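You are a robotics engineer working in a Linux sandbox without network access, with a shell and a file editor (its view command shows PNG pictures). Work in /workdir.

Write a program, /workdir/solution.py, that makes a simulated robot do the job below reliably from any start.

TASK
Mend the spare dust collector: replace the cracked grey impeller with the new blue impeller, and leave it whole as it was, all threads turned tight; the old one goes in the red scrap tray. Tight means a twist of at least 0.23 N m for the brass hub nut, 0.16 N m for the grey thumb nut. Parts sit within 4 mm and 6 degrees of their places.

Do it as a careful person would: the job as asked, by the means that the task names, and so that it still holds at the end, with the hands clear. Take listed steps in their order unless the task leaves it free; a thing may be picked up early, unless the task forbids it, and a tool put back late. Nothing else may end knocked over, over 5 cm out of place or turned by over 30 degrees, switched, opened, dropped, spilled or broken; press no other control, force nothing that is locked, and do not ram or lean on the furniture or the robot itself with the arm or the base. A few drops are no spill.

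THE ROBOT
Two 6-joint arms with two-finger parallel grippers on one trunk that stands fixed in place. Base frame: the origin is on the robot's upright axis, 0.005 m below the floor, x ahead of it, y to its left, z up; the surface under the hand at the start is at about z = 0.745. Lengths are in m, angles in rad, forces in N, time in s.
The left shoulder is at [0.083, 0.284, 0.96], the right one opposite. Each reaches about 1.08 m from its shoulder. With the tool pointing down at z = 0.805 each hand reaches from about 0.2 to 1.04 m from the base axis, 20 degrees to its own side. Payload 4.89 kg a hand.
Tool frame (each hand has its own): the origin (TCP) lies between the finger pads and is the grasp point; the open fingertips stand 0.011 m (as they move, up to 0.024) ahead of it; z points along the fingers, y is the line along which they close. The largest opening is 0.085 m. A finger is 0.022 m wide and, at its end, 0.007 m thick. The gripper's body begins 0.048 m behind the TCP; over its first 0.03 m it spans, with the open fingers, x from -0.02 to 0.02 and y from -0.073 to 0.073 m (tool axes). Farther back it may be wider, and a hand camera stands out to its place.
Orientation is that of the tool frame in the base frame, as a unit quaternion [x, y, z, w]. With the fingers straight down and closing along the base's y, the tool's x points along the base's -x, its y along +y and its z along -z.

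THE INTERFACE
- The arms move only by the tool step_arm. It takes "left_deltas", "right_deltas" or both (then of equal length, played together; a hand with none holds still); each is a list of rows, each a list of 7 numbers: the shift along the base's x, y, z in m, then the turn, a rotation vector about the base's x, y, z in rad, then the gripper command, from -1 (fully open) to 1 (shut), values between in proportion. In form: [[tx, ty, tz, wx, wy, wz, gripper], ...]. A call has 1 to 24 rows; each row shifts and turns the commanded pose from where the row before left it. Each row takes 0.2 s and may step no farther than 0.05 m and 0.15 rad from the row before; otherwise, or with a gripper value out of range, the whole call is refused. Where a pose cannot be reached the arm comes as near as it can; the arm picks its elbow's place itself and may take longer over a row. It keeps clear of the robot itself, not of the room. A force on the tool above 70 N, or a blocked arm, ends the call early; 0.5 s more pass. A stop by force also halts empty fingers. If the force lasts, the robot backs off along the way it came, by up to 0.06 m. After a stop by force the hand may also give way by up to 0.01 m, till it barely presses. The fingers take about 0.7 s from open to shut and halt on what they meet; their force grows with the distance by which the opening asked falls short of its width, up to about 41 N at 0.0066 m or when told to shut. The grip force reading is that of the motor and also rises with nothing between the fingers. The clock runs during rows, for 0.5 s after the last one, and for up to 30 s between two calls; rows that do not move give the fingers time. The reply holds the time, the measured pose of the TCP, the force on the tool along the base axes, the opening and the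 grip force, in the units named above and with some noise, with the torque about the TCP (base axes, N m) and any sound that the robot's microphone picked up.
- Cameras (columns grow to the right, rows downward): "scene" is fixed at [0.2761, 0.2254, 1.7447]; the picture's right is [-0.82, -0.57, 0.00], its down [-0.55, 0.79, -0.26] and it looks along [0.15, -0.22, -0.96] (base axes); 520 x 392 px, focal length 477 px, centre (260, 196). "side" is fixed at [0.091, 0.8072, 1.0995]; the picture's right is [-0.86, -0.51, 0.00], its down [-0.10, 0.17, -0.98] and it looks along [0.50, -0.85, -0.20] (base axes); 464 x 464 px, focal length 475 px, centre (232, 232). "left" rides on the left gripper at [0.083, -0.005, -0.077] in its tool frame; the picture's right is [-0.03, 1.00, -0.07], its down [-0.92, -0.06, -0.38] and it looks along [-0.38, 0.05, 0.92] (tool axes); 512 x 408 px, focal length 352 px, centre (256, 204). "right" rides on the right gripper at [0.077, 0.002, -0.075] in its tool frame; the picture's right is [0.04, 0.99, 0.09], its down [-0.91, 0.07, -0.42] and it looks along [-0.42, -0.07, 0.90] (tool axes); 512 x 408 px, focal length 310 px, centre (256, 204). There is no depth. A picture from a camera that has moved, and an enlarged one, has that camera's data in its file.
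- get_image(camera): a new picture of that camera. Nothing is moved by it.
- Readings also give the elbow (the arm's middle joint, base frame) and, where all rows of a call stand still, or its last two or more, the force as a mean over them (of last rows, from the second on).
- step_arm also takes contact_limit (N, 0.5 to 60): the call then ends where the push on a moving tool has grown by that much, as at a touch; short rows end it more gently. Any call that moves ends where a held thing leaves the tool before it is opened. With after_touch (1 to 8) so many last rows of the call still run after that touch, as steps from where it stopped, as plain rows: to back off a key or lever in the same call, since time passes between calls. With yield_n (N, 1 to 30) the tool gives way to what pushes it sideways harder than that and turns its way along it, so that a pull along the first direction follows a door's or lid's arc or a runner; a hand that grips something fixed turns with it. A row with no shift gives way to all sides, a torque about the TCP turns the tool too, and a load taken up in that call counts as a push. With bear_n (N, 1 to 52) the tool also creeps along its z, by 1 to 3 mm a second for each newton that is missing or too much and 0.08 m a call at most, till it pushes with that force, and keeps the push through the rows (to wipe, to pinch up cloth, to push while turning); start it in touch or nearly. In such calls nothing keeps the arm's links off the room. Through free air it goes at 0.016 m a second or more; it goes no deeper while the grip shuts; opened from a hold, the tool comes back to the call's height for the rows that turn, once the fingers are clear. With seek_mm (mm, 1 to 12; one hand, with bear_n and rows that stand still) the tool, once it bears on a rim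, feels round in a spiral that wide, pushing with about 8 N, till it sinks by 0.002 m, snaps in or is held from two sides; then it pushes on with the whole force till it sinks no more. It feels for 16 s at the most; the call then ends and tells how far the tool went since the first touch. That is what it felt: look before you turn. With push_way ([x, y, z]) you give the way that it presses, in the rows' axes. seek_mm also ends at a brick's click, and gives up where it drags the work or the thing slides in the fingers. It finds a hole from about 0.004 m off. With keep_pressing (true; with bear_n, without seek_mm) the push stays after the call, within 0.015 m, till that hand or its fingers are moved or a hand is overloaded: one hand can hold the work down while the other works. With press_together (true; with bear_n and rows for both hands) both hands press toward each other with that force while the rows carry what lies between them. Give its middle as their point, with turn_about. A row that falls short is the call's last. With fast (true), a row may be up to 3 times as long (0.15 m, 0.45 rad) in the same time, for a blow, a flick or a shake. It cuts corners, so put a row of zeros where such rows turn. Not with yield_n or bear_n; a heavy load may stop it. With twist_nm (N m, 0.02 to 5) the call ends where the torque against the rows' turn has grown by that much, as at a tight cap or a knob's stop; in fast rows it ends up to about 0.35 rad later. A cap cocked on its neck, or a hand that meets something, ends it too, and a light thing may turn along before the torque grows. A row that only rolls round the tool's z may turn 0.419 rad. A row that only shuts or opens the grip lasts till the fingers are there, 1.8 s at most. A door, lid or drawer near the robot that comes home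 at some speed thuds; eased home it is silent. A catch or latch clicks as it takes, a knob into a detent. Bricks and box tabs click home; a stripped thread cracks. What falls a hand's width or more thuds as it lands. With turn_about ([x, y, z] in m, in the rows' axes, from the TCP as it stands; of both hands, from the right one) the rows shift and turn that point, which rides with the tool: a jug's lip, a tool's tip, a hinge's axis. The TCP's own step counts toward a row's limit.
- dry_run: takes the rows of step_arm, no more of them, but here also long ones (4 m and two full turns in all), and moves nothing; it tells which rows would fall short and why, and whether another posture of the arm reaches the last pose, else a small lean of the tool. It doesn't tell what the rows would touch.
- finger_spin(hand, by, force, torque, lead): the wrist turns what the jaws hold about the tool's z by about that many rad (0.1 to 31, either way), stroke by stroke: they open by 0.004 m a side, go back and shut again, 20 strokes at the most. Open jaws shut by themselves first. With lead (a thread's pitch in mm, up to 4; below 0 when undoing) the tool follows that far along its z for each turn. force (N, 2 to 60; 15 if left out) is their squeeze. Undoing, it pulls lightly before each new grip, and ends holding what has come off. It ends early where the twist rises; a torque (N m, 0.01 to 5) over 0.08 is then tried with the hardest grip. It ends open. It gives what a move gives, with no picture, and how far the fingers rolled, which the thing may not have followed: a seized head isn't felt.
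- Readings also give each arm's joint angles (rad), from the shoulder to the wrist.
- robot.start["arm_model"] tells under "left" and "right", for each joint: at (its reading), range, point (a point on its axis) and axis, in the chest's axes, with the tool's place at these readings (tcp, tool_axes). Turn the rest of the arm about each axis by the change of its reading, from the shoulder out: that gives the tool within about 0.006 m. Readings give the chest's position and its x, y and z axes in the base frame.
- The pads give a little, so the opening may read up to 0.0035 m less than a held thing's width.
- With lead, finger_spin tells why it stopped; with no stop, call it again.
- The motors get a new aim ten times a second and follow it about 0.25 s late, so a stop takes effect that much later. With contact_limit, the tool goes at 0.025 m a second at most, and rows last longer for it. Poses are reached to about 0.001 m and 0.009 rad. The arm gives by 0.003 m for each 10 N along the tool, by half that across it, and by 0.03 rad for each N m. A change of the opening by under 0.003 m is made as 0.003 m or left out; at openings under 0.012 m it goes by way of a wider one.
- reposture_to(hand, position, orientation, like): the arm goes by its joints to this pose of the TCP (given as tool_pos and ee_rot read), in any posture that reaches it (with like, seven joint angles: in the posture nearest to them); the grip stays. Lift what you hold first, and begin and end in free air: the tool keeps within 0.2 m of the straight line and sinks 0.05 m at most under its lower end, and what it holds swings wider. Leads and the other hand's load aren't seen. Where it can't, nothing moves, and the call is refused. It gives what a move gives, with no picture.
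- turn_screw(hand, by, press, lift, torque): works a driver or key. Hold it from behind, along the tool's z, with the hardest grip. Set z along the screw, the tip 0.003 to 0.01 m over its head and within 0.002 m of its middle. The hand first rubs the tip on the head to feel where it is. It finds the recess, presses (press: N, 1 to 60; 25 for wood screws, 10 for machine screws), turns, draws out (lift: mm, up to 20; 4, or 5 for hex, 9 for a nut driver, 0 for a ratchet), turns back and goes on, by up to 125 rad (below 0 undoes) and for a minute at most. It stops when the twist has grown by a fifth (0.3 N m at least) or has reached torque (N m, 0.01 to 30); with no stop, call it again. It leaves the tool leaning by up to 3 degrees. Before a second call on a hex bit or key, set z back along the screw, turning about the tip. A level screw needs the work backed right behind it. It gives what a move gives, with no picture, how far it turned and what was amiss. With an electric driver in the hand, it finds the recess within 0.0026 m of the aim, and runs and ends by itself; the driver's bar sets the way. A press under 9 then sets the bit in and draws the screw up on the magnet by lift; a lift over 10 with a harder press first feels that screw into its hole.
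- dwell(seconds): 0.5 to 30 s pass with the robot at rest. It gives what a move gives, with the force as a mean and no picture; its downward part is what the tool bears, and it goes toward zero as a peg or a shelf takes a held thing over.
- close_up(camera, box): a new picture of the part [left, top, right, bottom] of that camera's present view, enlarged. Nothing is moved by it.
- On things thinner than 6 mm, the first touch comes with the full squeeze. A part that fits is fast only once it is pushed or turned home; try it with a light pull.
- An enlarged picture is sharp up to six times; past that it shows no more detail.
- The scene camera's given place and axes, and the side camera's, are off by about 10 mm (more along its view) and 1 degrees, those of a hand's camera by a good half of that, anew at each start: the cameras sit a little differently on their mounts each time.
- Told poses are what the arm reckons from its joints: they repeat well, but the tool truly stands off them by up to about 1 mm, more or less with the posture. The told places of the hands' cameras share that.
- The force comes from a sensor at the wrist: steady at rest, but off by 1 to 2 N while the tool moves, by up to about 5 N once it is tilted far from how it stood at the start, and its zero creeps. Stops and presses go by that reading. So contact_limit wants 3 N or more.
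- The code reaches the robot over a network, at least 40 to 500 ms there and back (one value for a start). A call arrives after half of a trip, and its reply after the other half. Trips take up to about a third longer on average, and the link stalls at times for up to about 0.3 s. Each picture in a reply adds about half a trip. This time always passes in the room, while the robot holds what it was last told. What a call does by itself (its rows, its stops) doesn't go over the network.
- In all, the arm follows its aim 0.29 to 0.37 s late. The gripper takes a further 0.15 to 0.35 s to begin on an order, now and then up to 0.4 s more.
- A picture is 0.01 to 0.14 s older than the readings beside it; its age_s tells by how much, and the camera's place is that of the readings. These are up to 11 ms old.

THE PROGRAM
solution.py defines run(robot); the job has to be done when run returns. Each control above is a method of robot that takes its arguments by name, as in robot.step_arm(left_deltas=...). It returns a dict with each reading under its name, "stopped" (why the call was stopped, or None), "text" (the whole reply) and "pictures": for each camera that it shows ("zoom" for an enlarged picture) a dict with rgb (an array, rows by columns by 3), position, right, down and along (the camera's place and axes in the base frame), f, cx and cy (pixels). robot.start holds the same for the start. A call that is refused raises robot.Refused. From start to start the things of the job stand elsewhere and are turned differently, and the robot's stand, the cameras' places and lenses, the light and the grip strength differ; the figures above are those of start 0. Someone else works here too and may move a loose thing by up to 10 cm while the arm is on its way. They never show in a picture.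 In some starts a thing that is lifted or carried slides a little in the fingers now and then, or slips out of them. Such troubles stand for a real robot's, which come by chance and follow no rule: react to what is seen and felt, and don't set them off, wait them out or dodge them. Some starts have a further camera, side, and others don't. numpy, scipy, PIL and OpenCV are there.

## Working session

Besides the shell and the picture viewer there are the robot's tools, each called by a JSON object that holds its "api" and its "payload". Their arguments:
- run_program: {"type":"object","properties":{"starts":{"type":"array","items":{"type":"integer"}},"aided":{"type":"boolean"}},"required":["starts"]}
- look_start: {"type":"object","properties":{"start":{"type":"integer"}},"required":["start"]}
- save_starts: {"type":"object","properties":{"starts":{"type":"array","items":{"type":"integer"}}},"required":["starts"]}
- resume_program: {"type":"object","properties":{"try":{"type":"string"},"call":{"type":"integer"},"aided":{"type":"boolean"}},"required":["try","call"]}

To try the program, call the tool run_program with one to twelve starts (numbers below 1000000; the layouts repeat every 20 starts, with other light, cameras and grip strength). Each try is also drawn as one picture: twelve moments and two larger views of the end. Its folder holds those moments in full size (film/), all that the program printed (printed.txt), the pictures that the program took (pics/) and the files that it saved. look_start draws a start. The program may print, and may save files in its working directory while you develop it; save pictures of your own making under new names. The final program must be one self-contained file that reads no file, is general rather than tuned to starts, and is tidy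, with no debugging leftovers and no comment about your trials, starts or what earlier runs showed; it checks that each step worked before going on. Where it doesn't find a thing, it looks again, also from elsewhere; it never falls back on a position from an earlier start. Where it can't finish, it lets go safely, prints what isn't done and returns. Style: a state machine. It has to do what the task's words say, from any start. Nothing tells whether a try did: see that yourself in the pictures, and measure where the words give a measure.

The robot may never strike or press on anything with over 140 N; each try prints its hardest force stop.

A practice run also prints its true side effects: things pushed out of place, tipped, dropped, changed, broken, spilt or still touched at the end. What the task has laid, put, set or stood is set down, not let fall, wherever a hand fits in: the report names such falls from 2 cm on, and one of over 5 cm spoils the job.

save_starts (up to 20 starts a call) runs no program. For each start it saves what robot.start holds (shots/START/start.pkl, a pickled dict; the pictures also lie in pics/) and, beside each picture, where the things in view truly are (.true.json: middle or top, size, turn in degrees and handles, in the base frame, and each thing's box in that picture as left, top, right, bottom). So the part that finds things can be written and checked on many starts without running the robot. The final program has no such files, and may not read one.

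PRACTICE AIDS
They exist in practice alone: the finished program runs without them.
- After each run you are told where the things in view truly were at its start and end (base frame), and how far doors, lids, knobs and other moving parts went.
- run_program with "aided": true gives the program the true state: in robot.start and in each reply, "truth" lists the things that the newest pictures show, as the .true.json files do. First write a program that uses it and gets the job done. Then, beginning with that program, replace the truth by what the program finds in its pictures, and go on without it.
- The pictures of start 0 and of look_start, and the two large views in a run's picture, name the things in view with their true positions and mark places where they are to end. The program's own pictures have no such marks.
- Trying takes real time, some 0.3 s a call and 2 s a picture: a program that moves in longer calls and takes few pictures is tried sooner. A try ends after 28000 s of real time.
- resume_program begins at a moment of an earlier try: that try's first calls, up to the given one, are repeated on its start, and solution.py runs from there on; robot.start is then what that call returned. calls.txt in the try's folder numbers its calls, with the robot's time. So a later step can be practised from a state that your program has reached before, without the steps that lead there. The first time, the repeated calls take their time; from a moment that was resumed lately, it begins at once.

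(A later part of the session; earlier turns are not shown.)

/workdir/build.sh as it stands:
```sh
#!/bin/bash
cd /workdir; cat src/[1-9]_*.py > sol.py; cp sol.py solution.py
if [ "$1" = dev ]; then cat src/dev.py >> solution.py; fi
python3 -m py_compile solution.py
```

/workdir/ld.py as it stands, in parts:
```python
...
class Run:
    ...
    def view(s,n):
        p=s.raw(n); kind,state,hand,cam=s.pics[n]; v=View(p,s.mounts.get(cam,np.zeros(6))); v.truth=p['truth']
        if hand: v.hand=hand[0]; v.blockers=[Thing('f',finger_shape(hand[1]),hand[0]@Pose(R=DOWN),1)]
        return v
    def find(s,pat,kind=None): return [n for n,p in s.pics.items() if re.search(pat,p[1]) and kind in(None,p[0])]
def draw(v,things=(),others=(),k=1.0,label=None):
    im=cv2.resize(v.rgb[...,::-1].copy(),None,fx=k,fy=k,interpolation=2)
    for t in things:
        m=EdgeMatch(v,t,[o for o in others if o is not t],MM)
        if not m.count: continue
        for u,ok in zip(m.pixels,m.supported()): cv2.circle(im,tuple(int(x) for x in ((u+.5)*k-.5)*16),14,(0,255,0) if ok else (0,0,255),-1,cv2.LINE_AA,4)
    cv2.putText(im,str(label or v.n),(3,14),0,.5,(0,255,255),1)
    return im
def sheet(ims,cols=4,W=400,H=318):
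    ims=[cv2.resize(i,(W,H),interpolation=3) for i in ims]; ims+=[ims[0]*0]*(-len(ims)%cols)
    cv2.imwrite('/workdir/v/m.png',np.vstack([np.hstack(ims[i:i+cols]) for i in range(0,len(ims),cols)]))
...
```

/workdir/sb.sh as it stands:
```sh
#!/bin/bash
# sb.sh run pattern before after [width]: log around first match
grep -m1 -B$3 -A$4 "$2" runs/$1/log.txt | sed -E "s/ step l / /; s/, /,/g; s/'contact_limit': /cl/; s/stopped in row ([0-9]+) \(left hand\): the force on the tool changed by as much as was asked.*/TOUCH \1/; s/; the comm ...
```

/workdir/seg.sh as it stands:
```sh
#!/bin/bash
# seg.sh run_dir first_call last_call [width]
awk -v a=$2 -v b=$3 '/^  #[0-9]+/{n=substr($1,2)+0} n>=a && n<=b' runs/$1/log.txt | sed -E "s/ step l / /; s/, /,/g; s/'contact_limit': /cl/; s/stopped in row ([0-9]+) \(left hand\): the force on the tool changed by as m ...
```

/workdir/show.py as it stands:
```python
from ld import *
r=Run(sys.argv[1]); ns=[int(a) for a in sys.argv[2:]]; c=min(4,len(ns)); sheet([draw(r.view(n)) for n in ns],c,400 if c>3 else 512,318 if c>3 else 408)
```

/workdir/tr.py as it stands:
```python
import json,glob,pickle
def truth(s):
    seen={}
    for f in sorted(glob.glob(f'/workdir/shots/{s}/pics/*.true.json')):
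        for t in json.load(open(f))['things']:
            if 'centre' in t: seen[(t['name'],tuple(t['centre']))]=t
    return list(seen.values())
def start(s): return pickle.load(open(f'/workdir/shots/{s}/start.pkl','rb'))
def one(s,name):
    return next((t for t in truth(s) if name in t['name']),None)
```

```bash
cd /workdir && ./build.sh dev; ./sb.sh 011_start70 "STATE line_up fit grille" 0 60 150 | grep -v "^ T " | head -60
```

```text
STATE line_up fit grille t=994 call=645 cpu=40
 #646 996 n4 d[0.0,0.0,168.6] w0.00 [0.3893,0.4511,0.97] y37.0 t0.3 F [0.2,0.0,-2.6] T [0.06,0.1,-0.03] g 0.0283 63.8 
 #647 997 n3 d[30.6,-106.6,0.0] w-0.01 [0.4193,0.3449,0.9694] y36.5 t0.1 F [0.2,0.0,-2.4] T [0.05,0.1,0.0] g 0.0283 63.7 
 #648 998 n2 d[0.0,0.0,-9.0] w0.00 [0.4193,0.3449,0.9609] y36.5 t0.1 F [0.2,-0.1,-2.1] T [0.05,0.11,0.02] g 0.0283 63.9 
 #649 pic left
 fit grille #649 dof3 [0.451 0.303 0.9151] yaw -143.4 tilt 0.1 sup 0.80 paint 1.00 share 0.30 moved [-0.1 0.2 -0. ]
 fit grille #649 dof4 [0.451 0.303 0.9152] yaw -143.3 tilt 0.1 sup 0.83 paint 1.00 share 0.30 moved [-0.1 0.2 0.1]
 fit grille #649 dof4 [0.451 0.303 0.9152] yaw -143.3 tilt 0.1 sup 0.86 paint 1.00 share 0.30 moved [-0.1 0.2 3.1]
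 fit grille #649 dof4 [0.4499 0.3041 0.9107] yaw -143.2 tilt 0.1 sup 0.64 paint 1.00 share 0.35 moved [-1.2 1.4 1.6]
 fit grille #649 dof4 [0.4499 0.3041 0.9107] yaw -143.2 tilt 0.1 sup 0.64 paint 1.00 share 0.35 moved [-1.2 1.4 4.6]
 fit grille #649 dof6 [0.4601 0.3091 0.9179] yaw -146.5 tilt 14.2 sup 0.37 paint 1.00 share 0.32 moved [ 0.2 -0.1 1.3]
 fit grille #649 dof6 [0.4511 0.3034 0.9155] yaw -143.3 tilt 1.2 sup 0.91 paint 1.00 share 0.30 moved [-4.4 -2.6 0. ]
 fit grille #649 dof6 [0.4511 0.3034 0.9155] yaw -143.3 tilt 1.2 sup 0.91 paint 1.00 share 0.30 moved [-0. 0.6 0.4]
 fit grille #649 dof6 [0.4507 0.3026 0.9157] yaw -142.7 tilt 2.3 sup 0.62 paint 1.00 share 0.30 moved [4. 3.1 0.3]
 fit grille #649 dof6 [0.4463 0.2996 0.9153] yaw -140.1 tilt 10.0 sup 0.59 paint 1.00 share 0.28 moved [ 3.9 3.3 -1. ]
 fit grille #649 dof6 [0.4597 0.3101 0.9157] yaw -146.6 tilt 11.2 sup 0.41 paint 1.00 share 0.30 moved [-0.7 0.5 2.1]
 fit grille #649 dof6 [0.4534 0.3055 0.9142] yaw -144.6 tilt 8.0 sup 0.41 paint 1.00 share 0.33 moved [-2.5 -0.7 1.7]
 fit grille #649 dof6 [0.4507 0.3035 0.9127] yaw -143.5 tilt 4.9 sup 0.91 paint 1.00 share 0.33 moved [-0.4 0.7 0.6]
 fit grille #649 dof6 [0.4498 0.3033 0.9119] yaw -142.4 tilt 4.5 sup 0.61 paint 1.00 share 0.33 moved [ 3.4 4.1 -0.5]
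 fit grille #649 dof6 [0.4466 0.3004 0.9132] yaw -140.5 tilt 9.4 sup 0.56 paint 1.00 share 0.30 moved [ 4.7 4.5 -0.1]
 fit grille #649 dof6 [0.4597 0.3106 0.913 ] yaw -146.7 tilt 12.1 sup 0.40 paint 1.00 share 0.34 moved [-1.3 0.5 2.2]
 fit grille #649 dof6 [0.452 0.306 0.9103] yaw -143.9 tilt 3.6 sup 0.53 paint 1.00 share 0.34 moved [-4.1 -0.4 0.8]
 fit grille #649 dof6 [0.4501 0.3043 0.9124] yaw -143.1 tilt 2.5 sup 0.80 paint 1.00 share 0.34 moved [-1. 1.6 3.3]
 fit grille #649 dof6 [0.4439 0.2993 0.9113] yaw -142.1 tilt 6.1 sup 0.52 paint 1.00 share 0.31 moved [-2.3 0.2 1.8]
 fit grille #649 dof6 [0.4457 0.3011 0.91 ] yaw -140.5 tilt 11.2 sup 0.50 paint 1.00 share 0.33 moved [ 4.5 5.6 -0.5]
 fit fan guard #649 dof3 [0.5178 0.2144 0.8161] yaw -143.2 tilt 0.0 sup 0.00 paint 0.00 share 0.00 moved [0. 0. 0.]
 fit filter #649 dof3 [0.4899 0.2783 0.8246] yaw -53.9 tilt 0.0 sup 0.00 paint 0.00 share 0.00 moved [0. 0. 0.]
 fit filter #649 dof3 [0.4586 0.3275 0.8246] yaw -53.9 tilt 0.0 sup 0.00 paint 0.00 share 0.00 moved [0. 0. 0.]
 fit filter #649 dof3 [0.5234 0.3074 0.8246] yaw 132.4 tilt 0.0 sup 0.00 paint 0.00 share 0.00 moved [0. 0. 0.]
 fit filter #649 dof3 [0.5636 0.2582 0.8246] yaw 129.2 tilt 0.0 sup 0.00 paint 0.00 share 0.00 moved [0. 0. 0.]
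 #650 1001 n4 d[0.0,0.0,149.0] w0.00 [0.4193,0.3452,1.1097] y36.5 t0.1 F [0.2,-0.1,-2.6] T [0.08,0.09,-0.01] g 0.0283 63.8 
 #651 1003 n4 d[138.2,-34.5,0.0] w-0.00 [0.557,0.3103,1.11] y36.5 t0.1 F [-0.1,-0.2,-2.6] T [0.09,0.08,-0.01] g 0.0283 63.5 
 #652 1005 n5 d[0.0,0.0,-139.1] w0.00 [0.5574,0.3105,0.9713] y36.5 t0.1 F [0.3,-0.3,-2.4] T [0.11,0.13,0.02] g 0.0283 63.7 
 #653 pic left
 fit fan guard #653 dof3 [0.5175 0.2147 0.8161] yaw -143.2 tilt 0.0 sup 1.00 paint 0.00 share 0.00 moved [-0.2 0.3 0. ]
 fit filter #653 dof3 [0.6312 0.2406 0.8246] yaw 129.2 tilt 0.0 sup 0.00 paint 0.00 share 0.00 moved [0. 0. 0.]
 fit filter #653 dof3 [0.5955 0.2986 0.8246] yaw -53.9 tilt 0.0 sup 0.00 paint 0.00 share 0.00 moved [0. 0. 0.]
 fit filter #653 dof3 [0.6044 0.3053 0.8246] yaw -53.9 tilt 0.0 sup 0.00 paint 0.00 share 0.00 moved [0. 0. 0.]
 fit filter #653 dof3 [0.6424 0.2495 0.8246] yaw -53.9 tilt 0.0 sup 0.00 paint 0.00 share 0.00 moved [0. 0. 0.]
 #654 1008 n4 d[0.0,0.0,139.1] w0.00 [0.5582,0.311,1.11] y36.5 t0.1 F [0.0,-0.2,-2.1] T [0.07,0.07,-0.02] g 0.0283 64.0 
 #655 1010 n6 d[-40.5,-95.7,19.6] w-0.64 [0.5179,0.2153,1.1297] y-0.2 t0.2 F [0.2,0.1,-2.2] T [0.09,0.05,0.0] g 0.0283 64.3 
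 #656 pic left
 fit fan guard #656 dof3 [0.5181 0.2146 0.8161] yaw -143.4 tilt 0.0 sup 1.00 paint 1.00 share 0.02 moved [0.3 0.2 0. ]
 fit filter #656 dof3 [0.571 0.0672 0.8246] yaw -88.6 tilt 0.0 sup 0.00 paint 0.00 share 0.00 moved [0. 0. 0.]
 fit filter #656 dof3 [0.5487 0.0672 0.8246] yaw -91.8 tilt 0.0 sup 0.00 paint 0.00 share 0.00 moved [0. 0. 0.]
 fit filter #656 dof3 [0.6157 0.2079 0.8246] yaw -91.8 tilt 0.0 sup 0.00 paint 0.00 share 0.00 moved [0. 0. 0.]
 fit filter #656 dof3 [0.571 0.0828 0.8246] yaw -88.6 tilt 0.0 sup 0.00 paint 0.00 share 0.00 moved [0. 0. 0.]
 #657 1012 n6 d[-220.0,0.0,0.0] w0.00 [0.2976,0.2157,1.1288] y-0.2 t0.2 F [0.4,-0.3,-2.2] T [0.16,0.07,-0.01] g 0.0283 63.6 
 #658 pic left
 fit fan guard #658 dof3 [0.5178 0.2144 0.8161] yaw -143.2 tilt 0.0 sup 0.00 paint 0.00 share 0.00 moved [0. 0. 0.]
 fit filter #658 dof3 [0.3537 0.0694 0.8246] yaw -88.6 tilt 0.0 sup 0.00 paint 0.00 share 0.00 moved [0. 0. 0.]
 fit filter #658 dof3 [0.3537 0.0828 0.8246] yaw -88.6 tilt 0.0 sup 0.00 paint 0.00 share 0.00 moved [0. 0. 0.]
 fit filter #658 dof3 [0.3939 0.2079 0.8246] yaw -180.0 tilt 0.0 sup 0.00 paint 0.00 share 0.00 moved [0. 0. 0.]
 fit filter #658 dof3 [0.3537 0.0404 0.8246] yaw -88.6 tilt 0.0 sup 0.00 paint 0.00 share 0.00 moved [0. 0. 0.]
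 #659 1015 n8 d[40.0,300.0,0.0] w-0.00 [0.3376,0.5154,1.1293] y-0.2 t0.2 F [0.1,-0.4,-2.1] T [0.13,0.03,0.01] g 0.0283 63.9 
 #660 pic left
```

```bash
cd /workdir && for r in 62 72 63 69; do grep -A8 "STATE line_up fit grille" runs/011_start$r/log.txt | grep -m1 " pic "; done; grep -A8 "STATE line_up fit grille" runs/010_start53/log.txt | grep -m1 " pic "
cat > t15.py <<'E'
from ld import *
ims=[]
for d in '70 62 72 63 69'.split():
    r=Run('011_start'+d); ns=r.find('line_up fit grille')
    if ns: ims.append(draw(r.view(ns[0]),label=d+' %d'%ns[0]))
ims.append(draw(Run('011_start70').view(653)))
sheet(ims,3,480,382)
E
python3 t15.py
```

```text
  #729 pic left
  #642 pic left
  #546 pic left
  #549 pic left
```

View /workdir/v/m.png

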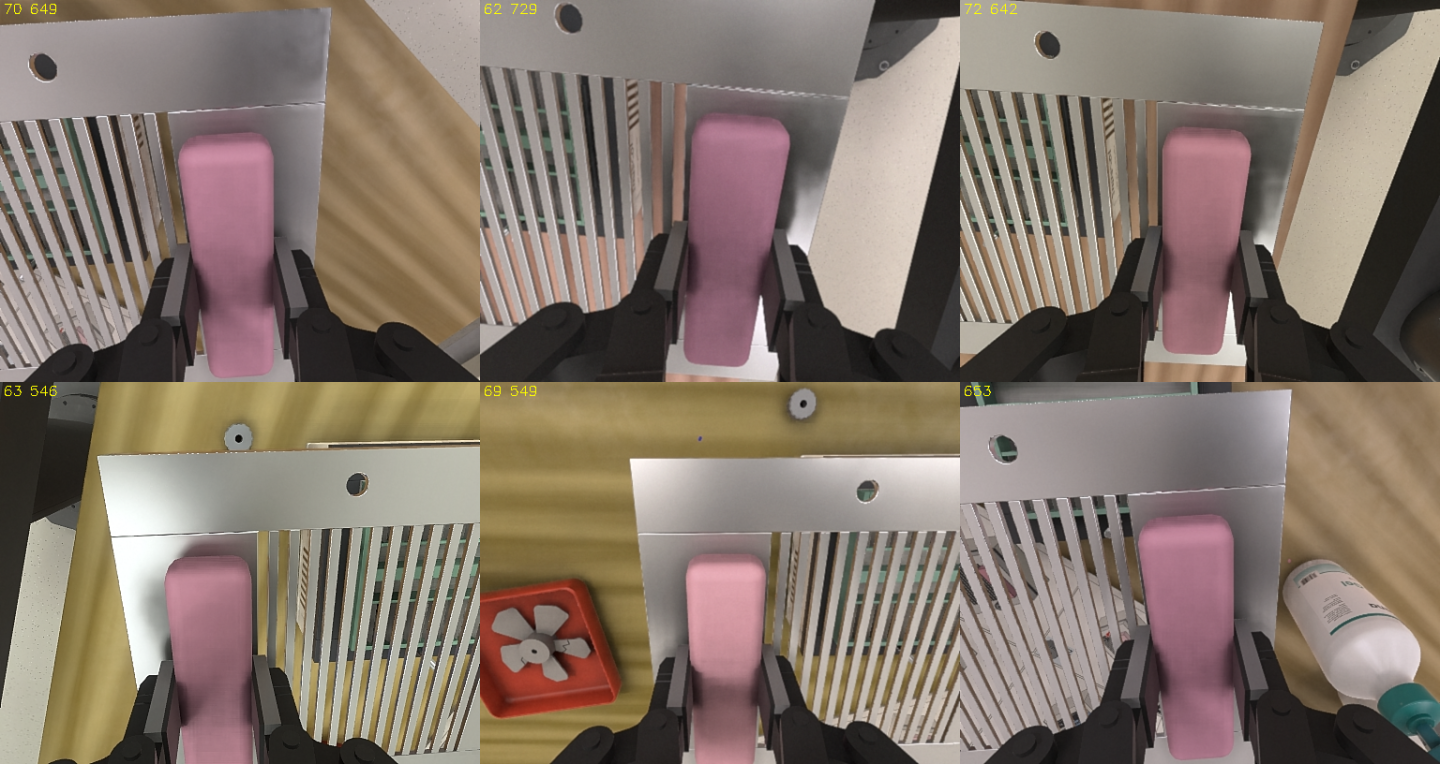

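```bash
cd /workdir && ./sb.sh 011_start63 "binds" 75 6 190 | grep -v "^ fit" | cut -c1-200 | tail -52
```

```text
 #907 1651 dwel l n1 d[0.0,0.0,0.0] w0.00 {'seconds': 0.5} [0.4444,0.2077,0.8586] y148.9 t0.8 F [-1.9,-1.6,11.8] T [-0.31,0.2,-0.43] g 0.0224 90.6 
 TW 0.03 [('tor case',-67.0),('humb nut',-114.0)]
 #909 1653 n3 d[0.0,0.0,0.0] w-0.07 [0.4447,0.2075,0.8585] y146.4 t1.0 F [-2.0,-3.0,11.0] T [0.41,-0.04,0.73] g 0.022 90.3 
 #910 1654 dwel l n1 d[0.0,0.0,0.0] w0.00 {'seconds': 0.5} [0.4446,0.2075,0.8584] y145.7 t1.0 F [-1.6,-4.3,9.9] T [0.66,-0.18,0.08] g 0.022 91.3 
 #911 1656 dwel l n1 d[0.0,0.0,0.0] w0.00 {'seconds': 0.5} [0.4446,0.2075,0.8583] y145.3 t0.9 F [-2.5,-3.5,10.6] T [0.55,-0.13,-0.12] g 0.022 91.1 
 #912 1657 dwel l n1 d[0.0,0.0,0.0] w0.00 {'seconds': 0.5} [0.4446,0.2075,0.8582] y145.1 t0.9 F [-0.3,-2.4,8.4] T [0.47,-0.12,0.37] g 0.022 90.9 
 TW 0.27 [('tor case',-67.0),('humb nut',-115.0)]
 #914 1659 n3 d[0.0,0.0,0.0] w-0.07 [0.4445,0.2073,0.8582] y142.6 t0.8 F [-1.6,-3.3,11.6] T [0.22,0.16,0.82] g 0.022 90.2 
 #915 1661 dwel l n1 d[0.0,0.0,0.0] w0.00 {'seconds': 0.5} [0.4445,0.2073,0.8581] y141.8 t0.9 F [-1.3,-3.4,8.3] T [0.56,-0.69,0.43] g 0.022 91.0 
 #916 1662 dwel l n1 d[0.0,0.0,0.0] w0.00 {'seconds': 0.5} [0.4446,0.2074,0.8581] y141.5 t1.0 F [-1.3,-3.2,6.8] T [0.4,-0.74,0.2] g 0.0224 90.9 
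 #917 1664 dwel l n1 d[0.0,0.0,0.0] w0.00 {'seconds': 0.5} [0.4446,0.2074,0.858] y141.5 t1.0 F [-2.2,-1.5,10.2] T [-0.07,-0.36,-0.14] g 0.0224 90.5 
 TW 0.33 [('tor case',-67.0),('humb nut',-115.0)]
 #919 1666 n3 d[0.0,0.0,0.0] w-0.07 [0.4445,0.2074,0.8579] y139.0 t0.9 F [0.3,-1.3,8.6] T [-0.57,0.57,0.86] g 0.0224 90.7 
 #920 1667 dwel l n1 d[0.0,0.0,0.0] w0.00 {'seconds': 0.5} [0.4443,0.2076,0.8578] y138.1 t0.7 F [0.7,-0.7,7.7] T [-0.19,0.29,0.69] g 0.0224 90.7 
 #921 1669 dwel l n1 d[0.0,0.0,0.0] w0.00 {'seconds': 0.5} [0.4443,0.2077,0.8578] y137.7 t0.9 F [1.1,-2.8,3.0] T [0.56,-0.44,0.7] g 0.0224 90.6 
 #922 1670 dwel l n1 d[0.0,0.0,0.0] w0.00 {'seconds': 0.5} [0.4443,0.2078,0.8577] y137.5 t0.9 F [-2.1,-1.9,6.3] T [0.52,-0.78,0.17] g 0.0224 90.7 
 TW 0.60 [('tor case',-68.0),('humb nut',-116.0)]
twists [0.49 0.01 0.24 0.3 0.58]
 #924 1672 n1 d[0.0,0.0,4.3] w0.00 [0.4436,0.2082,0.8576] y137.5 t0.8 F [3.8,-2.0,-3.4] T [0.12,-0.25,0.58] g 0.0224 90.4 
 #925 1674 n1 d[0.0,0.0,0.0] w0.00 [0.4436,0.2084,0.8587] y136.9 t1.2 F [-0.3,0.4,0.2] T [-0.06,-0.04,0.04] g 0.0335 0.0 
STATE inspect fit first thumb nut t=1674 call=925 cpu=37
 #926 1675 n1 d[0.0,0.0,31.9] w0.00 [0.4443,0.2087,0.8905] y136.9 t1.1 F [0.2,0.5,-0.5] T [-0.08,0.03,0.04] g 0.0335 0.0 
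 #927 1677 n5 d[0.0,0.0,0.0] w-1.97 [0.4439,0.2084,0.8908] y23.9 t0.8 F [0.0,0.0,0.0] T [-0.02,0.0,0.03] g 0.0335 0.1 
 #928 1678 n2 d[-0.2,-1.3,43.8] w-0.00 [0.4436,0.2072,0.9346] y24.1 t0.2 F [0.0,0.1,0.0] T [-0.02,-0.01,0.03] g 0.0335 0.1 
 #929 pic left
 T spare dust collector case [0.47,0.142,0.79] -68.0 0 [0.738,0.842]
 T blue impeller [0.473,0.142,0.771] 0.0 0 [0.76,0.781]
 T fan guard [0.47,0.142,0.81] -68.0 0 [0.804,0.816]
 T pleated filter cassette [0.469,0.142,0.82] -67.0 0 [0.812,0.829]
 T padded grille [0.469,0.141,0.832] -68.0 0 [0.812,0.851]
 T grey thumb nut [0.442,0.21,0.838] -116.0 0 [0.832,0.844]
 T grey thumb nut [0.497,0.074,0.838] 82.0 0 [0.832,0.845]
 #930 1680 n2 d[-3.9,2.4,-21.8] w0.01 [0.4396,0.2101,0.9124] y24.6 t0.2 F [0.0,0.0,0.4] T [-0.01,0.01,0.05] g 0.0335 0.0 
 #931 pic left
 #932 1682 n1 d[-0.1,0.3,-37.0] w0.00 [0.4391,0.21,0.8759] y24.6 t0.2 F [-0.3,0.0,0.1] T [0.0,-0.04,0.02] g 0.0335 0.1 
 #933 1683 n1 d[0.4,-0.4,-0.3] w-0.02 [0.4403,0.2093,0.875] y23.7 t0.2 F [-0.1,-0.1,0.3] T [0.01,0.0,0.02] g 0.0335 0.1 
 #934 1685 n4 d[0.0,0.0,-13.0] w-0.00 {cl3.0} [0.4408,0.2094,0.8618] y23.7 t0.2 F [-0.3,0.0,0.2] T [0.01,-0.04,0.04] g 0.0335 0.0 
 #935 1686 n1 d[0.0,0.0,0.0] w0.00 [0.4408,0.2094,0.8618] y23.7 t0.2 F [-0.2,0.4,0.2] T [-0.07,-0.03,0.05] g 0.0335 0.0 
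 #936 1688 n1 d[-0.8,0.0,0.5] w-0.01 [0.4396,0.2101,0.8629] y22.6 t0.3 F [-0.2,0.2,0.4] T [-0.02,-0.02,0.02] g 0.0335 0.1 
 #937 1689 n1 d[0.1,-0.5,-0.3] w0.00 [0.4396,0.2089,0.862] y22.6 t0.3 F [-0.3,0.4,0.3] T [-0.05,-0.05,0.03] g 0.0335 0.2 
STATE screw_down fit first thumb nut t=1689 call=937 cpu=38
 #938 1691 n6 d[0.0,0.0,0.0] w2.31 [0.4397,0.2089,0.8621] y155.8 t0.2 F [-0.3,0.4,-0.4] T [-0.04,-0.03,0.03] g 0.0335 0.0 
 #939 1693 n1 d[0.0,0.0,0.0] w0.00 [0.44,0.2106,0.8623] y155.7 t0.3 F [2.2,6.0,0.9] T [-0.27,0.11,-0.36] g 0.0224 90.4 
 #940 1694 n1 d[0.0,0.0,-2.0] w0.00 [0.4396,0.2105,0.8623] y155.8 t0.3 F [0.8,5.8,5.4] T [-0.5,0.4,-0.21] g 0.0224 90.4 
 #941 1695 n15 d[0.0,0.0,-0.9] w-5.80 {'twist_nm': 0.15} [0.4398,0.2104,0.8621] y153.8 t0.3 F [-0.4,0.3,0.4] T [0.12,-0.03,-1.12] g 0.0224 91.0 stopped in row 2 (left hand): the torque grew 
Setback: the first thumb nut binds on its thread
STATE recover fit first thumb nut t=1695 call=941 cpu=38
 #942 1697 n1 d[0.0,0.0,0.0] w0.00 [0.4398,0.2104,0.8621] y155.9 t0.2 F [-0.1,0.4,0.5] T [-0.05,0.01,0.03] g 0.0335 0.1 
 #943 1700 n11 d[0.0,0.0,40.0] w0.00 {cl8} [0.4399,0.2105,0.9015] y155.9 t0.2 F [0.3,0.4,0.1] T [-0.06,0.04,0.02] g 0.0341 0.6 
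STATE inspect fit first thumb nut t=1700 call=943 cpu=38
 #944 1702 n6 d[0.0,0.0,0.0] w-2.29 [0.4399,0.2103,0.9015] y24.8 t0.3 F [0.1,0.1,-0.3] T [-0.02,0.02,0.03] g 0.0335 0.0 
 #945 1704 n2 d[-0.1,-1.0,34.5] w-0.00 [0.4399,0.2088,0.9365] y24.5 t0.3 F [0.2,0.8,-0.1] T [-0.11,0.03,0.02] g 0.0335 0.0 
```

```bash
cd /workdir; ./seg.sh 011_start63 929 931 170 | grep " fit"; ./seg.sh 011_start63 946 946 170 | grep " fit"; python3 show.py 011_start63 929 931 946
```

```text
    fit grille #929 dof3 [0.4688 0.141  0.8121] yaw -67.6 tilt 0.0 sc 1.001 sup 0.93 paint 1.00 share 0.66 moved [-3.1  2.2  0. ]
    fit first thumb nut #929 dof3 [0.4412 0.2099 0.8322] yaw -67.3 tilt 0.0 sc 1.001 sup 0.78 paint 1.00 share 1.00 moved [1.3 1.3 0. ]
    fit first thumb nut #929 dof3 [0.4398 0.2091 0.8353] yaw -67.3 tilt 0.0 sc 1.001 sup 0.79 paint 1.00 share 1.00 moved [-0.   0.6  0. ]
    fit first thumb nut #929 dof3 [0.4385 0.2085 0.8385] yaw -67.3 tilt 0.0 sc 1.001 sup 0.82 paint 1.00 share 1.00 moved [-1.3 -0.   0. ]
    fit first thumb nut #931 dof3 [0.4413 0.2101 0.8322] yaw -67.3 tilt 0.0 sc 1.001 sup 0.71 paint 1.00 share 1.00 moved [1.5 0.9 0. ]
    fit first thumb nut #931 dof3 [0.4397 0.2094 0.8353] yaw -67.3 tilt 0.0 sc 1.001 sup 0.76 paint 1.00 share 1.00 moved [-0.1  0.3  0. ]
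    fit first thumb nut #931 dof3 [0.4382 0.2088 0.8385] yaw -67.3 tilt 0.0 sc 1.001 sup 0.75 paint 1.00 share 1.00 moved [-1.6 -0.3  0. ]
    fit grille #946 dof3 [0.4682 0.141  0.8121] yaw -67.1 tilt 0.0 sc 1.001 sup 0.93 paint 1.00 share 0.63 moved [-0.6  0.   0. ]
    fit first thumb nut #946 dof3 [0.4403 0.2095 0.8322] yaw -66.8 tilt 0.0 sc 1.001 sup 0.81 paint 1.00 share 1.00 moved [1.7 0.4 0. ]
    fit first thumb nut #946 dof3 [0.4388 0.209  0.8353] yaw -66.8 tilt 0.0 sc 1.001 sup 0.82 paint 1.00 share 1.00 moved [ 0.3 -0.2  0. ]
    fit first thumb nut #946 dof3 [0.4374 0.2084 0.8385] yaw -66.8 tilt 0.0 sc 1.001 sup 0.81 paint 1.00 share 1.00 moved [-1.1 -0.7  0. ]
```

View /workdir/v/m.png

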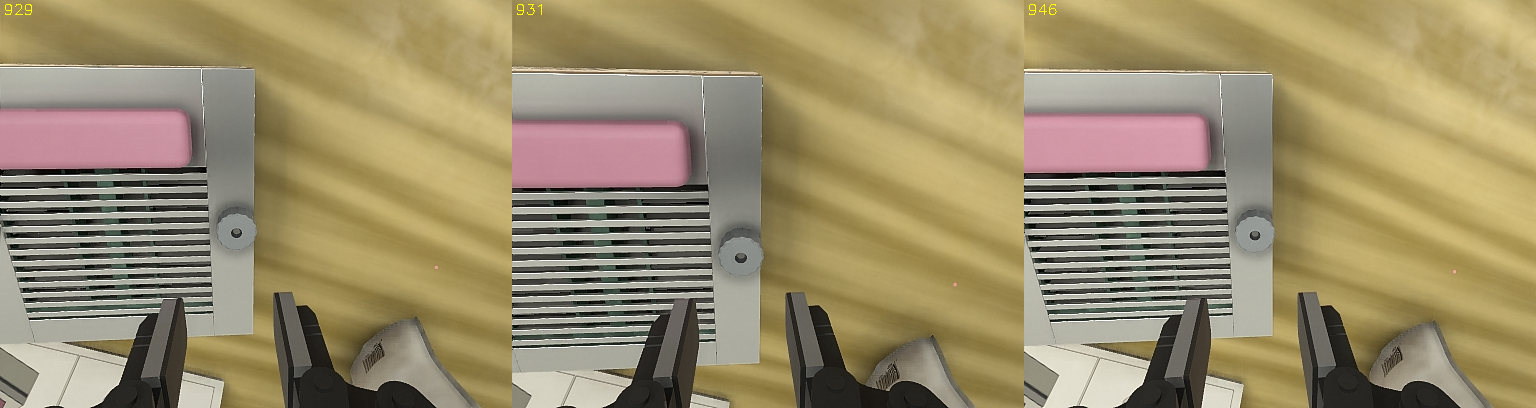

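```bash
cd /workdir
for r in 62 72; do grep -n "left the tool\|^Setback\|^Giving" runs/011_start$r/log.txt | sed -E "s/ step l / /; s/, /,/g" | cut -c1-200 | head -12; done
```

```text
985:  #684 1125 n11 d[17.2,-435.3,4.3] w0.01  [0.5181,0.1252,0.883] y-8.6 t0.3 F [0.2,0.2,0.7] T [-0.01,0.04,0.03] g 0.0 44.8 stopped in row 11 (left hand): the held thing left the tool; the commanded
986:Setback: the left arm was stopped: stopped in row 11 (left hand): the held thing left the tool; the commanded pose is now the measured one
1205:Setback: the unit cannot be made out
1367:Setback: the unit cannot be made out
1532:Setback: the unit cannot be made out
1690:Setback: the unit cannot be made out
1856:Setback: the unit cannot be made out
2055:Setback: the unit cannot be made out
2209:Setback: the unit cannot be made out
2211:Giving up: too many tries to fit the grille
146:  #94 210 n21 d[11.9,-247.5,0.0] w-2.93  [0.5502,0.0504,0.8999] y-0.5 t0.2 F [-0.3,-0.4,0.0] T [0.05,-0.05,0.0] g 0.0 45.1 heard: thud | stopped in row 21 (left hand): the held thing left the tool
147:Setback: the left arm was stopped: stopped in row 21 (left hand): the held thing left the tool; the commanded pose is now the measured one
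1062:Setback: the unit cannot be made out
1069:Setback: the grille did not come to rest where it should
1077:Setback: the grille did not come to rest where it should
1084:Setback: the grille did not come to rest where it should
1109:  #706 1195 n11 d[-192.2,-427.3,0.0] w-0.01  [0.4669,0.4251,0.9629] y90.0 t0.2 F [-0.5,-0.3,0.0] T [0.06,-0.05,0.03] g 0.0 49.6 heard: thud | stopped in row 6 (left hand): the held thing left the
1110:Setback: the left arm was stopped: stopped in row 6 (left hand): the held thing left the tool; the commanded pose is now the measured one
1276:Setback: the unit cannot be made out
1439:Setback: the unit cannot be made out
1441:Giving up: too many tries to fit the grille
```

```bash
cd /workdir && ./sb.sh 011_start69 "STATE insert fit grille" 12 60 175 | grep -v "dof6\|dof4" | head -40
```

```text
 fit filter #549 dof3 [0.4871 0.1442 0.8091] yaw -85.5 tilt 0.0 sup 0.00 paint 0.00 share 0.00 moved [0. 0. 0.]
 fit filter #549 dof3 [0.4825 0.0987 0.8091] yaw 91.4 tilt 0.0 sup 0.00 paint 0.00 share 0.00 moved [0. 0. 0.]
 fit filter #549 dof3 [0.4871 0.1169 0.8091] yaw -85.5 tilt 0.0 sup 0.00 paint 0.00 share 0.00 moved [0. 0. 0.]
 #550 880 n5 d[85.0,113.8,9.7] w-0.00 [0.5157,0.1155,0.9548] y2.5 t0.2 F [-0.1,-0.8,-1.5] T [0.05,-0.06,0.03] g 0.0292 83.4 
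 #551 pic left
 T padded grille [0.513,0.169,0.93] 3.0 0 [0.91,0.95]
 fit fan guard #551 dof3 [0.4235 0.1651 0.8004] yaw 2.6 tilt 0.0 sup 1.00 paint 1.00 share 0.07 moved [ 0. -0. 0.]
 fit filter #551 dof3 [0.5356 0.2171 0.8091] yaw 91.4 tilt 0.0 sup 0.00 paint 0.00 share 0.00 moved [0. 0. 0.]
 fit filter #551 dof3 [0.5356 0.233 0.8091] yaw 91.4 tilt 0.0 sup 0.00 paint 0.00 share 0.00 moved [0. 0. 0.]
 fit filter #551 dof3 [0.5356 0.2444 0.8091] yaw 91.4 tilt 0.0 sup 0.00 paint 0.00 share 0.00 moved [0. 0. 0.]
 fit filter #551 dof3 [0.4047 0.1641 0.8091] yaw 2.6 tilt 0.0 sup 1.00 paint 0.50 share 0.20 moved [1.1 1.6 0. ]
 #552 882 n4 d[-108.2,-4.6,-54.7] w0.00 [0.408,0.1111,0.9003] y2.5 t0.2 F [0.3,-0.5,-1.0] T [0.03,0.01,0.03] g 0.0292 84.2 
STATE insert fit grille t=882 call=552 cpu=40
 #553 883 n1 d[0.0,0.0,-11.0] w0.00 [0.4079,0.1113,0.8896] y2.5 t0.2 F [0.6,-0.5,-1.3] T [0.02,0.06,0.04] g 0.0292 83.9 
 #554 884 n1 d[-0.2,-0.3,0.1] w0.00 [0.4078,0.1113,0.8894] y2.5 t0.2 F [0.6,-0.5,-1.1] T [0.01,0.07,0.04] g 0.0292 84.2 
 #555 885 n1 d[-0.1,-0.3,0.2] w0.00 [0.4078,0.1113,0.8894] y2.5 t0.2 F [0.4,-0.4,-1.1] T [0.01,0.03,0.04] g 0.0292 84.3 
 #556 886 n1 d[-0.1,-0.3,0.2] w0.00 [0.4077,0.1102,0.89] y3.0 t0.3 F [0.4,-0.8,-1.5] T [0.06,0.03,0.04] g 0.0292 84.0 
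 #557 887 n1 d[-0.1,0.4,-0.2] w-0.00 [0.4077,0.1103,0.89] y3.0 t0.3 F [0.3,-0.5,-1.3] T [0.02,0.01,0.03] g 0.0292 84.2 
 #558 888 n1 d[-0.1,0.4,-0.2] w-0.00 [0.4078,0.111,0.8896] y2.5 t0.4 F [0.4,-0.5,-1.5] T [0.01,0.03,0.03] g 0.0292 84.0 
 #559 891 n13 d[0.0,0.0,-38.8] w0.00 {cl3.0} [0.407,0.1113,0.8669] y2.5 t0.5 F [0.5,-0.5,-1.0] T [0.03,0.07,0.02] g 0.0292 83.2 TOUCH 10
 #560 pic left
 T padded grille [0.404,0.165,0.842] 3.0 0 [0.821,0.863]
 fit grille #560 dof3 [0.4043 0.1649 0.8217] yaw 2.6 tilt 0.4 sup 0.88 paint 1.00 share 0.38 moved [-0.2 -0.2 -0. ]
 #561 892 n3 d[0.0,0.0,22.8] w0.00 [0.407,0.1111,0.8892] y2.5 t0.4 F [0.2,-0.5,-2.1] T [0.01,0.02,0.02] g 0.0292 83.5 
 #562 893 n1 d[0.6,-0.3,0.0] w-0.00 [0.408,0.1112,0.8898] y2.5 t0.4 F [0.2,-0.6,-1.7] T [0.03,0.01,0.01] g 0.0292 83.4 
 #563 894 n1 d[-0.3,-0.1,-0.1] w-0.00 [0.4071,0.1112,0.8894] y2.5 t0.2 F [0.5,-0.4,-2.1] T [0.01,0.05,0.02] g 0.0292 83.7 
 #564 895 n1 d[0.4,-0.1,0.2] w-0.00 [0.4079,0.111,0.8897] y2.5 t0.2 F [0.1,-0.2,-2.3] T [-0.02,-0.03,0.01] g 0.0292 83.8 
 #565 898 n13 d[0.0,0.0,-38.8] w0.00 {cl3.0} [0.4077,0.111,0.867] y2.5 t0.4 F [0.5,-1.0,0.0] T [0.14,0.15,0.04] g 0.0292 83.5 TOUCH 10
 #566 pic left
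 T padded grille [0.405,0.164,0.842] 3.0 0 [0.821,0.863]
 fit grille #566 dof3 [0.4051 0.1646 0.8216] yaw 2.6 tilt 0.3 sup 0.92 paint 1.00 share 0.38 moved [ 0.1 0.1 -0. ]
 #567 899 n3 d[0.0,0.0,22.7] w0.00 [0.4075,0.111,0.8894] y2.5 t0.3 F [0.5,-0.7,-2.1] T [0.03,0.05,0.02] g 0.0292 83.5 
 #568 900 n1 d[1.1,-0.1,0.0] w0.00 [0.4092,0.111,0.8892] y2.5 t0.4 F [-0.1,-0.4,-2.2] T [0.0,-0.03,0.01] g 0.0292 83.9 
 #569 901 n1 d[-0.3,-0.0,0.3] w0.00 [0.4084,0.1109,0.8894] y2.5 t0.3 F [0.3,-0.6,-2.0] T [0.02,0.04,0.01] g 0.0292 83.4 
 #570 902 n1 d[0.3,0.0,0.2] w0.00 [0.4084,0.1109,0.8894] y2.5 t0.2 F [0.2,-0.9,-2.0] T [0.06,0.02,0.01] g 0.0292 84.1 
 #571 905 n13 d[0.0,0.0,-38.8] w0.00 {cl3.0} [0.4086,0.1108,0.8669] y2.5 t0.3 F [0.2,-0.7,-0.4] T [0.1,0.08,0.03] g 0.0292 84.1 TOUCH 10
 #572 pic left
 T padded grille [0.406,0.164,0.842] 3.0 0 [0.821,0.863]
 fit grille #572 dof3 [0.4059 0.1643 0.8213] yaw 2.6 tilt 0.2 sup 0.88 paint 1.00 share 0.38 moved [-0. 0.1 0. ]
 #573 907 n3 d[0.0,0.0,22.8] w0.00 [0.4087,0.1107,0.8892] y2.5 t0.3 F [0.3,-0.6,-2.0] T [0.02,0.02,0.01] g 0.0292 83.9 
```

```bash
cd /workdir; ./seg.sh 011_start69 515 548 150 | grep "  T \|pic\|STATE" | tail -24;  ./seg.sh 011_start69 640 800 150 | grep "  T \|STATE\|Setback" | head -30
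```

```text
  #518 pic left
STATE pick_up fit filter t=840 call=518 cpu=39
  #520 pic left
STATE line_up fit filter t=848 call=524 cpu=39
  #527 pic left
      T pleated filter cassette [0.424,0.164,0.868] 3.0 0 [0.859,0.877]
STATE insert fit filter t=853 call=528 cpu=39
STATE inspect fit filter t=859 call=533 cpu=39
  #535 pic left
      T pleated filter cassette [0.423,0.165,0.818] 3.0 0 [0.809,0.827]
STATE inspect fit grille t=861 call=535 cpu=39
  #539 pic left
STATE pick_up fit grille t=865 call=539 cpu=39
  #541 pic left
STATE line_up fit grille t=874 call=546 cpu=40
      T padded grille [0.402,0.163,0.841] 2.0 1 [0.819,0.864]
      T padded grille [0.405,0.162,0.842] 2.0 1 [0.82,0.863]
      T padded grille [0.407,0.162,0.842] 2.0 1 [0.82,0.863]
Setback: the grille does not go onto its seat
STATE recover fit grille t=998 call=651 cpu=43
STATE lay_down fit grille t=1001 call=652 cpu=43
Setback: the grille slipped out of the fingers
STATE recover fit grille t=1006 call=654 cpu=43
STATE inspect fit grille t=1011 call=656 cpu=43
      T padded grille [0.402,0.381,0.753] -73.0 0 [0.732,0.773]
STATE pick_up fit grille t=1012 call=658 cpu=44
STATE line_up fit grille t=1021 call=664 cpu=44
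      T padded grille [0.41,0.055,0.921] 2.0 0 [0.9,0.941]
      T padded grille [0.496,0.169,0.93] 2.0 0 [0.909,0.95]
      T padded grille [0.405,0.218,1.087] 0.0 0 [1.066,1.107]
      T padded grille [0.185,0.218,1.087] 0.0 0 [1.066,1.107]
      T padded grille [0.331,0.546,1.08] 0.0 0 [1.06,1.1]
      T padded grille [0.427,0.055,0.914] 2.0 0 [0.893,0.934]
      T padded grille [0.513,0.169,0.923] 2.0 0 [0.902,0.944]
      T padded grille [0.422,0.219,1.08] 0.0 0 [1.059,1.1]
      T padded grille [0.202,0.219,1.08] 0.0 0 [1.059,1.1]
      T padded grille [0.332,0.541,1.079] 0.0 0 [1.059,1.1]
      T padded grille [0.427,0.055,0.92] 3.0 0 [0.9,0.94]
STATE insert fit grille t=1055 call=690 cpu=46
      T padded grille [0.404,0.164,0.842] 2.0 0 [0.822,0.863]
      T padded grille [0.404,0.165,0.842] 2.0 0 [0.821,0.863]
      T padded grille [0.405,0.164,0.842] 2.0 0 [0.821,0.863]
      T padded grille [0.403,0.165,0.842] 2.0 0 [0.821,0.863]
      T padded grille [0.404,0.163,0.842] 2.0 0 [0.821,0.863]
      T padded grille [0.407,0.164,0.842] 2.0 0 [0.821,0.863]
```

```bash
cd /workdir && ./seg.sh 011_start69 652 655 200 | grep -v "fit "; echo; ./seg.sh 011_start62 678 700 170 | grep -v "^    fit"| head -30; echo;  ./seg.sh 011_start72 88 104 170 | grep -v "^    fit" | head -30
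```

```text
  #652 1001 n11 d[0.0,0.0,40.0] w0.00 {cl8} [0.4092,0.109,0.9288] y2.5 t0.2 F [0.4,-0.7,-2.3] T [0.02,0.03,0.01] g 0.0292 83.7 
  #653 1003 n10 d[-59.8,253.8,-28.5] w-1.29  [0.3494,0.3628,0.901] y-71.8 t0.4 F [0.8,-0.9,-2.0] T [0.1,0.15,0.02] g 0.0292 83.0 
  #654 1006 n23 d[0.0,0.0,-111.1] w-0.00 {cl5} [0.3495,0.3629,0.8473] y-71.8 t0.4 F [0.6,-0.6,0.3] T [0.08,0.07,0.03] g 0.0 62.3 stopped in row 12 (left hand): the held thing left the tool
Setback: the grille slipped out of the fingers
  #655 1008 n1 d[0.0,0.0,0.0] w0.00  [0.3495,0.3629,0.8472] y-71.8 t0.3 F [0.5,-0.7,0.2] T [0.09,0.05,0.04] g 0.05 0.0 

  #678 1114 n1 d[-0.1,-0.2,-38.3] w-0.00  [0.4999,0.5609,0.7707] y-7.9 t0.2 F [0.5,-0.1,0.7] T [0.05,0.08,0.02] g 0.0184 0.0 
  #679 1115 n1 d[0.7,-0.4,-0.3] w-0.02  [0.5007,0.56,0.7703] y-9.1 t0.3 F [0.3,0.3,0.8] T [-0.03,0.06,0.01] g 0.0184 0.1 
  #680 1117 n3 d[0.0,0.0,-11.7] w0.00 {cl3.0} [0.5011,0.5603,0.7585] y-8.9 t0.3 F [0.3,0.3,1.3] T [-0.04,0.08,0.01] g 0.0184 0.2 
  #681 1119 n1 d[0.0,0.0,0.0] w0.00  [0.501,0.5602,0.7586] y-8.9 t0.3 F [0.7,-0.2,1.0] T [0.07,0.05,-0.04] g 0.0097 60.7 
  #682 1120 n2 d[0.0,0.0,6.0] w0.00 {cl7} [0.5011,0.5601,0.7633] y-8.9 t0.3 F [0.2,0.2,-1.5] T [-0.02,0.06,0.02] g 0.0097 60.6 
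STATE line_up fit fan guard t=1120 call=682 cpu=38
  #683 1121 n3 d[0.0,0.0,114.4] w0.00  [0.5006,0.5601,0.879] y-8.9 t0.3 F [0.1,0.5,-1.5] T [-0.1,0.03,0.01] g 0.0097 60.6 
  #684 1125 n11 d[17.2,-435.3,4.3] w0.01  [0.5181,0.1252,0.883] y-8.6 t0.3 F [0.2,0.2,0.7] T [-0.01,0.04,0.03] g 0.0 44.8 stopped in row 11 (left hand): the held thing le
Setback: the left arm was stopped: stopped in row 11 (left hand): the held thing left the tool
STATE recover fit fan guard t=1125 call=684 cpu=38
  #685 1126 n1 d[0.0,0.0,0.0] w0.00  [0.5181,0.1253,0.8829] y-8.6 t0.3 F [0.4,0.4,0.6] T [-0.04,0.06,0.02] g 0.0181 0.0 
  #686 1129 n11 d[0.0,0.0,40.0] w0.00 {cl8} [0.5175,0.1253,0.9224] y-8.6 t0.3 F [0.4,0.3,0.3] T [-0.04,0.08,-0.02] g 0.0181 0.1 
STATE inspect fit fan guard t=1129 call=686 cpu=38
  #687 1131 n3 d[-0.1,0.1,80.0] w-0.01  [0.5173,0.1251,1.003] y-9.1 t0.2 F [0.0,0.0,0.7] T [-0.01,0.01,-0.01] g 0.0181 0.0 
  #688 pic left
      T fan guard [0.518,0.126,0.805] -99.0 0 [0.799,0.811]
STATE inspect fit filter t=1131 call=688 cpu=38
  #689 1133 n1 d[0.0,0.0,0.0] w0.00  [0.5174,0.1251,1.0029] y-9.1 t0.2 F [0.2,0.3,0.2] T [-0.04,0.04,0.0] g 0.014 0.0 
  #690 1134 n2 d[0.0,0.0,0.0] w0.51  [0.5174,0.1251,1.0029] y20.3 t0.2 F [0.2,0.5,0.5] T [-0.07,0.06,-0.01] g 0.014 0.0 
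  #691 1137 n9 d[-88.1,-315.8,-117.6] w-0.51  [0.4292,-0.1907,0.8846] y-9.3 t0.4 F [0.3,0.3,0.7] T [-0.06,0.07,0.03] g 0.014 0.0 
  #692 pic left
STATE pick_up fit filter t=1137 call=692 cpu=39
  #693 1139 n3 d[0.1,-0.1,-70.0] w0.00  [0.4297,-0.1906,0.8155] y-9.3 t0.0 F [0.2,0.1,1.1] T [0.0,0.04,0.03] g 0.014 0.0 
  #694 pic left
  #695 1141 n1 d[-0.1,-0.0,-36.9] w-0.00  [0.4303,-0.1903,0.7783] y-9.3 t0.0 F [0.1,-0.1,0.7] T [0.01,0.02,0.02] g 0.014 0.1 
  #696 1142 n4 d[0.0,0.0,-13.1] w0.00 {cl3.0} [0.4302,-0.1899,0.7645] y-9.3 t0.0 F [0.4,0.0,1.1] T [-0.01,0.07,0.03] g 0.014 0.1 
  #697 1144 n1 d[0.0,0.0,0.0] w0.00  [0.4303,-0.1899,0.7647] y-9.3 t0.0 F [0.3,0.3,0.9] T [-0.04,0.04,0.03] g 0.0097 60.9 
  #698 1145 n2 d[0.0,0.0,6.0] w0.00 {cl7} [0.43,-0.1908,0.7708] y-9.3 t0.0 F [0.6,0.3,-0.2] T [-0.03,0.08,0.0] g 0.0097 60.7 
STATE line_up fit filter t=1145 call=698 cpu=39
  #699 1147 n3 d[0.0,0.0,112.9] w0.00  [0.43,-0.1903,0.8838] y-9.3 t0.0 F [0.0,0.4,-0.1] T [-0.04,0.05,0.02] g 0.0092 60.6 

  #88 192 n1 d[0.0,0.0,0.0] w0.00  [0.5386,0.2982,0.8706] y167.9 t0.4 F [-0.2,-0.5,-0.1] T [0.08,-0.03,0.0] g 0.0337 0.0 
  #89 196 n15 d[0.0,0.0,0.0] w-5.80  [0.5381,0.2978,0.8703] y-164.7 t0.2 F [0.0,-0.6,-0.5] T [0.09,-0.02,0.0] g 0.0337 0.1 
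  #90 198 n1 d[0.0,0.0,0.0] w0.00  [0.5381,0.2973,0.8705] y-164.6 t0.2 F [0.1,-2.2,-0.1] T [0.1,-0.05,-0.01] g 0.0226 61.4 
  #91 202 n15 d[0.0,0.0,0.9] w5.80  [0.5381,0.2978,0.8715] y167.8 t0.4 F [0.7,-3.1,-0.6] T [0.11,-0.05,-0.01] g 0.0226 60.7 
  #92 203 n4 d[0.0,0.0,7.0] w-0.00 {cl3.0} [0.5379,0.2978,0.8784] y167.6 t0.3 F [-0.6,-1.1,-0.7] T [0.15,-0.08,-0.01] g 0.0226 60.7 
STATE lay_down take off first thumb nut t=203 call=92 cpu=33
  #93 205 n1 d[0.0,0.0,21.5] w-0.00  [0.5379,0.2975,0.9009] y167.6 t0.3 F [0.1,-0.7,-0.7] T [0.1,0.02,-0.02] g 0.0226 60.3 
  #94 210 n21 d[11.9,-247.5,0.0] w-2.93  [0.5502,0.0504,0.8999] y-0.5 t0.2 F [-0.3,-0.4,0.0] T [0.05,-0.05,0.0] g 0.0 45.1 heard: thud | stopped in row 21 (left hand): th
Setback: the left arm was stopped: stopped in row 21 (left hand): the held thing left the tool
STATE recover take off first thumb nut t=210 call=94 cpu=33
  #95 211 n1 d[0.0,0.0,0.0] w0.00  [0.5501,0.0503,0.9001] y-0.5 t0.3 F [-0.4,-0.4,-0.1] T [0.05,-0.06,0.0] g 0.0329 0.0 
  #96 214 n11 d[0.0,0.0,40.0] w0.00 {cl8} [0.5499,0.0504,0.9394] y-0.5 t0.3 F [0.0,-0.4,-0.4] T [0.07,-0.01,-0.01] g 0.0329 0.0 
STATE inspect take off first thumb nut t=214 call=96 cpu=33
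  #97 216 n2 d[-0.0,-0.0,33.9] w-0.00  [0.5501,0.0505,0.9732] y-0.5 t0.3 F [-0.3,-1.1,-0.5] T [0.17,-0.05,-0.02] g 0.0329 0.0 
  #98 pic left
      T grey thumb nut [0.561,0.074,0.749] -93.0 0 [0.743,0.755]
      T grey thumb nut [0.537,0.151,0.843] -90.0 0 [0.837,0.849]
  #99 220 n3 d[0.0,0.0,0.0] w1.00  [0.5502,0.0504,0.9732] y57.2 t0.1 F [-0.7,-0.8,-0.4] T [0.11,-0.11,-0.01] g 0.0329 0.0 
  #100 221 n3 d[10.7,24.3,-123.0] w0.04  [0.5612,0.0744,0.8504] y59.6 t0.1 F [-0.3,-0.9,0.6] T [0.12,-0.07,-0.02] g 0.0329 0.0 
  #101 222 n2 d[0.0,0.0,-5.7] w0.00  [0.5611,0.0746,0.8449] y59.6 t0.3 F [-0.7,-0.5,-0.3] T [0.06,-0.11,0.0] g 0.0329 0.0 
  #102 pic left
STATE inspect take off second thumb nut t=222 call=102 cpu=35
  #103 224 n2 d[0.0,0.0,49.7] w0.00  [0.561,0.0746,0.8944] y59.6 t0.2 F [-0.4,-0.2,-0.5] T [0.03,-0.06,-0.03] g 0.0329 0.1 
  #104 225 n3 d[0.0,0.0,0.0] w-1.16  [0.5608,0.0745,0.8945] y-7.3 t0.2 F [-0.2,-0.5,-0.9] T [0.06,-0.03,-0.03] g 0.0329 0.0 
```

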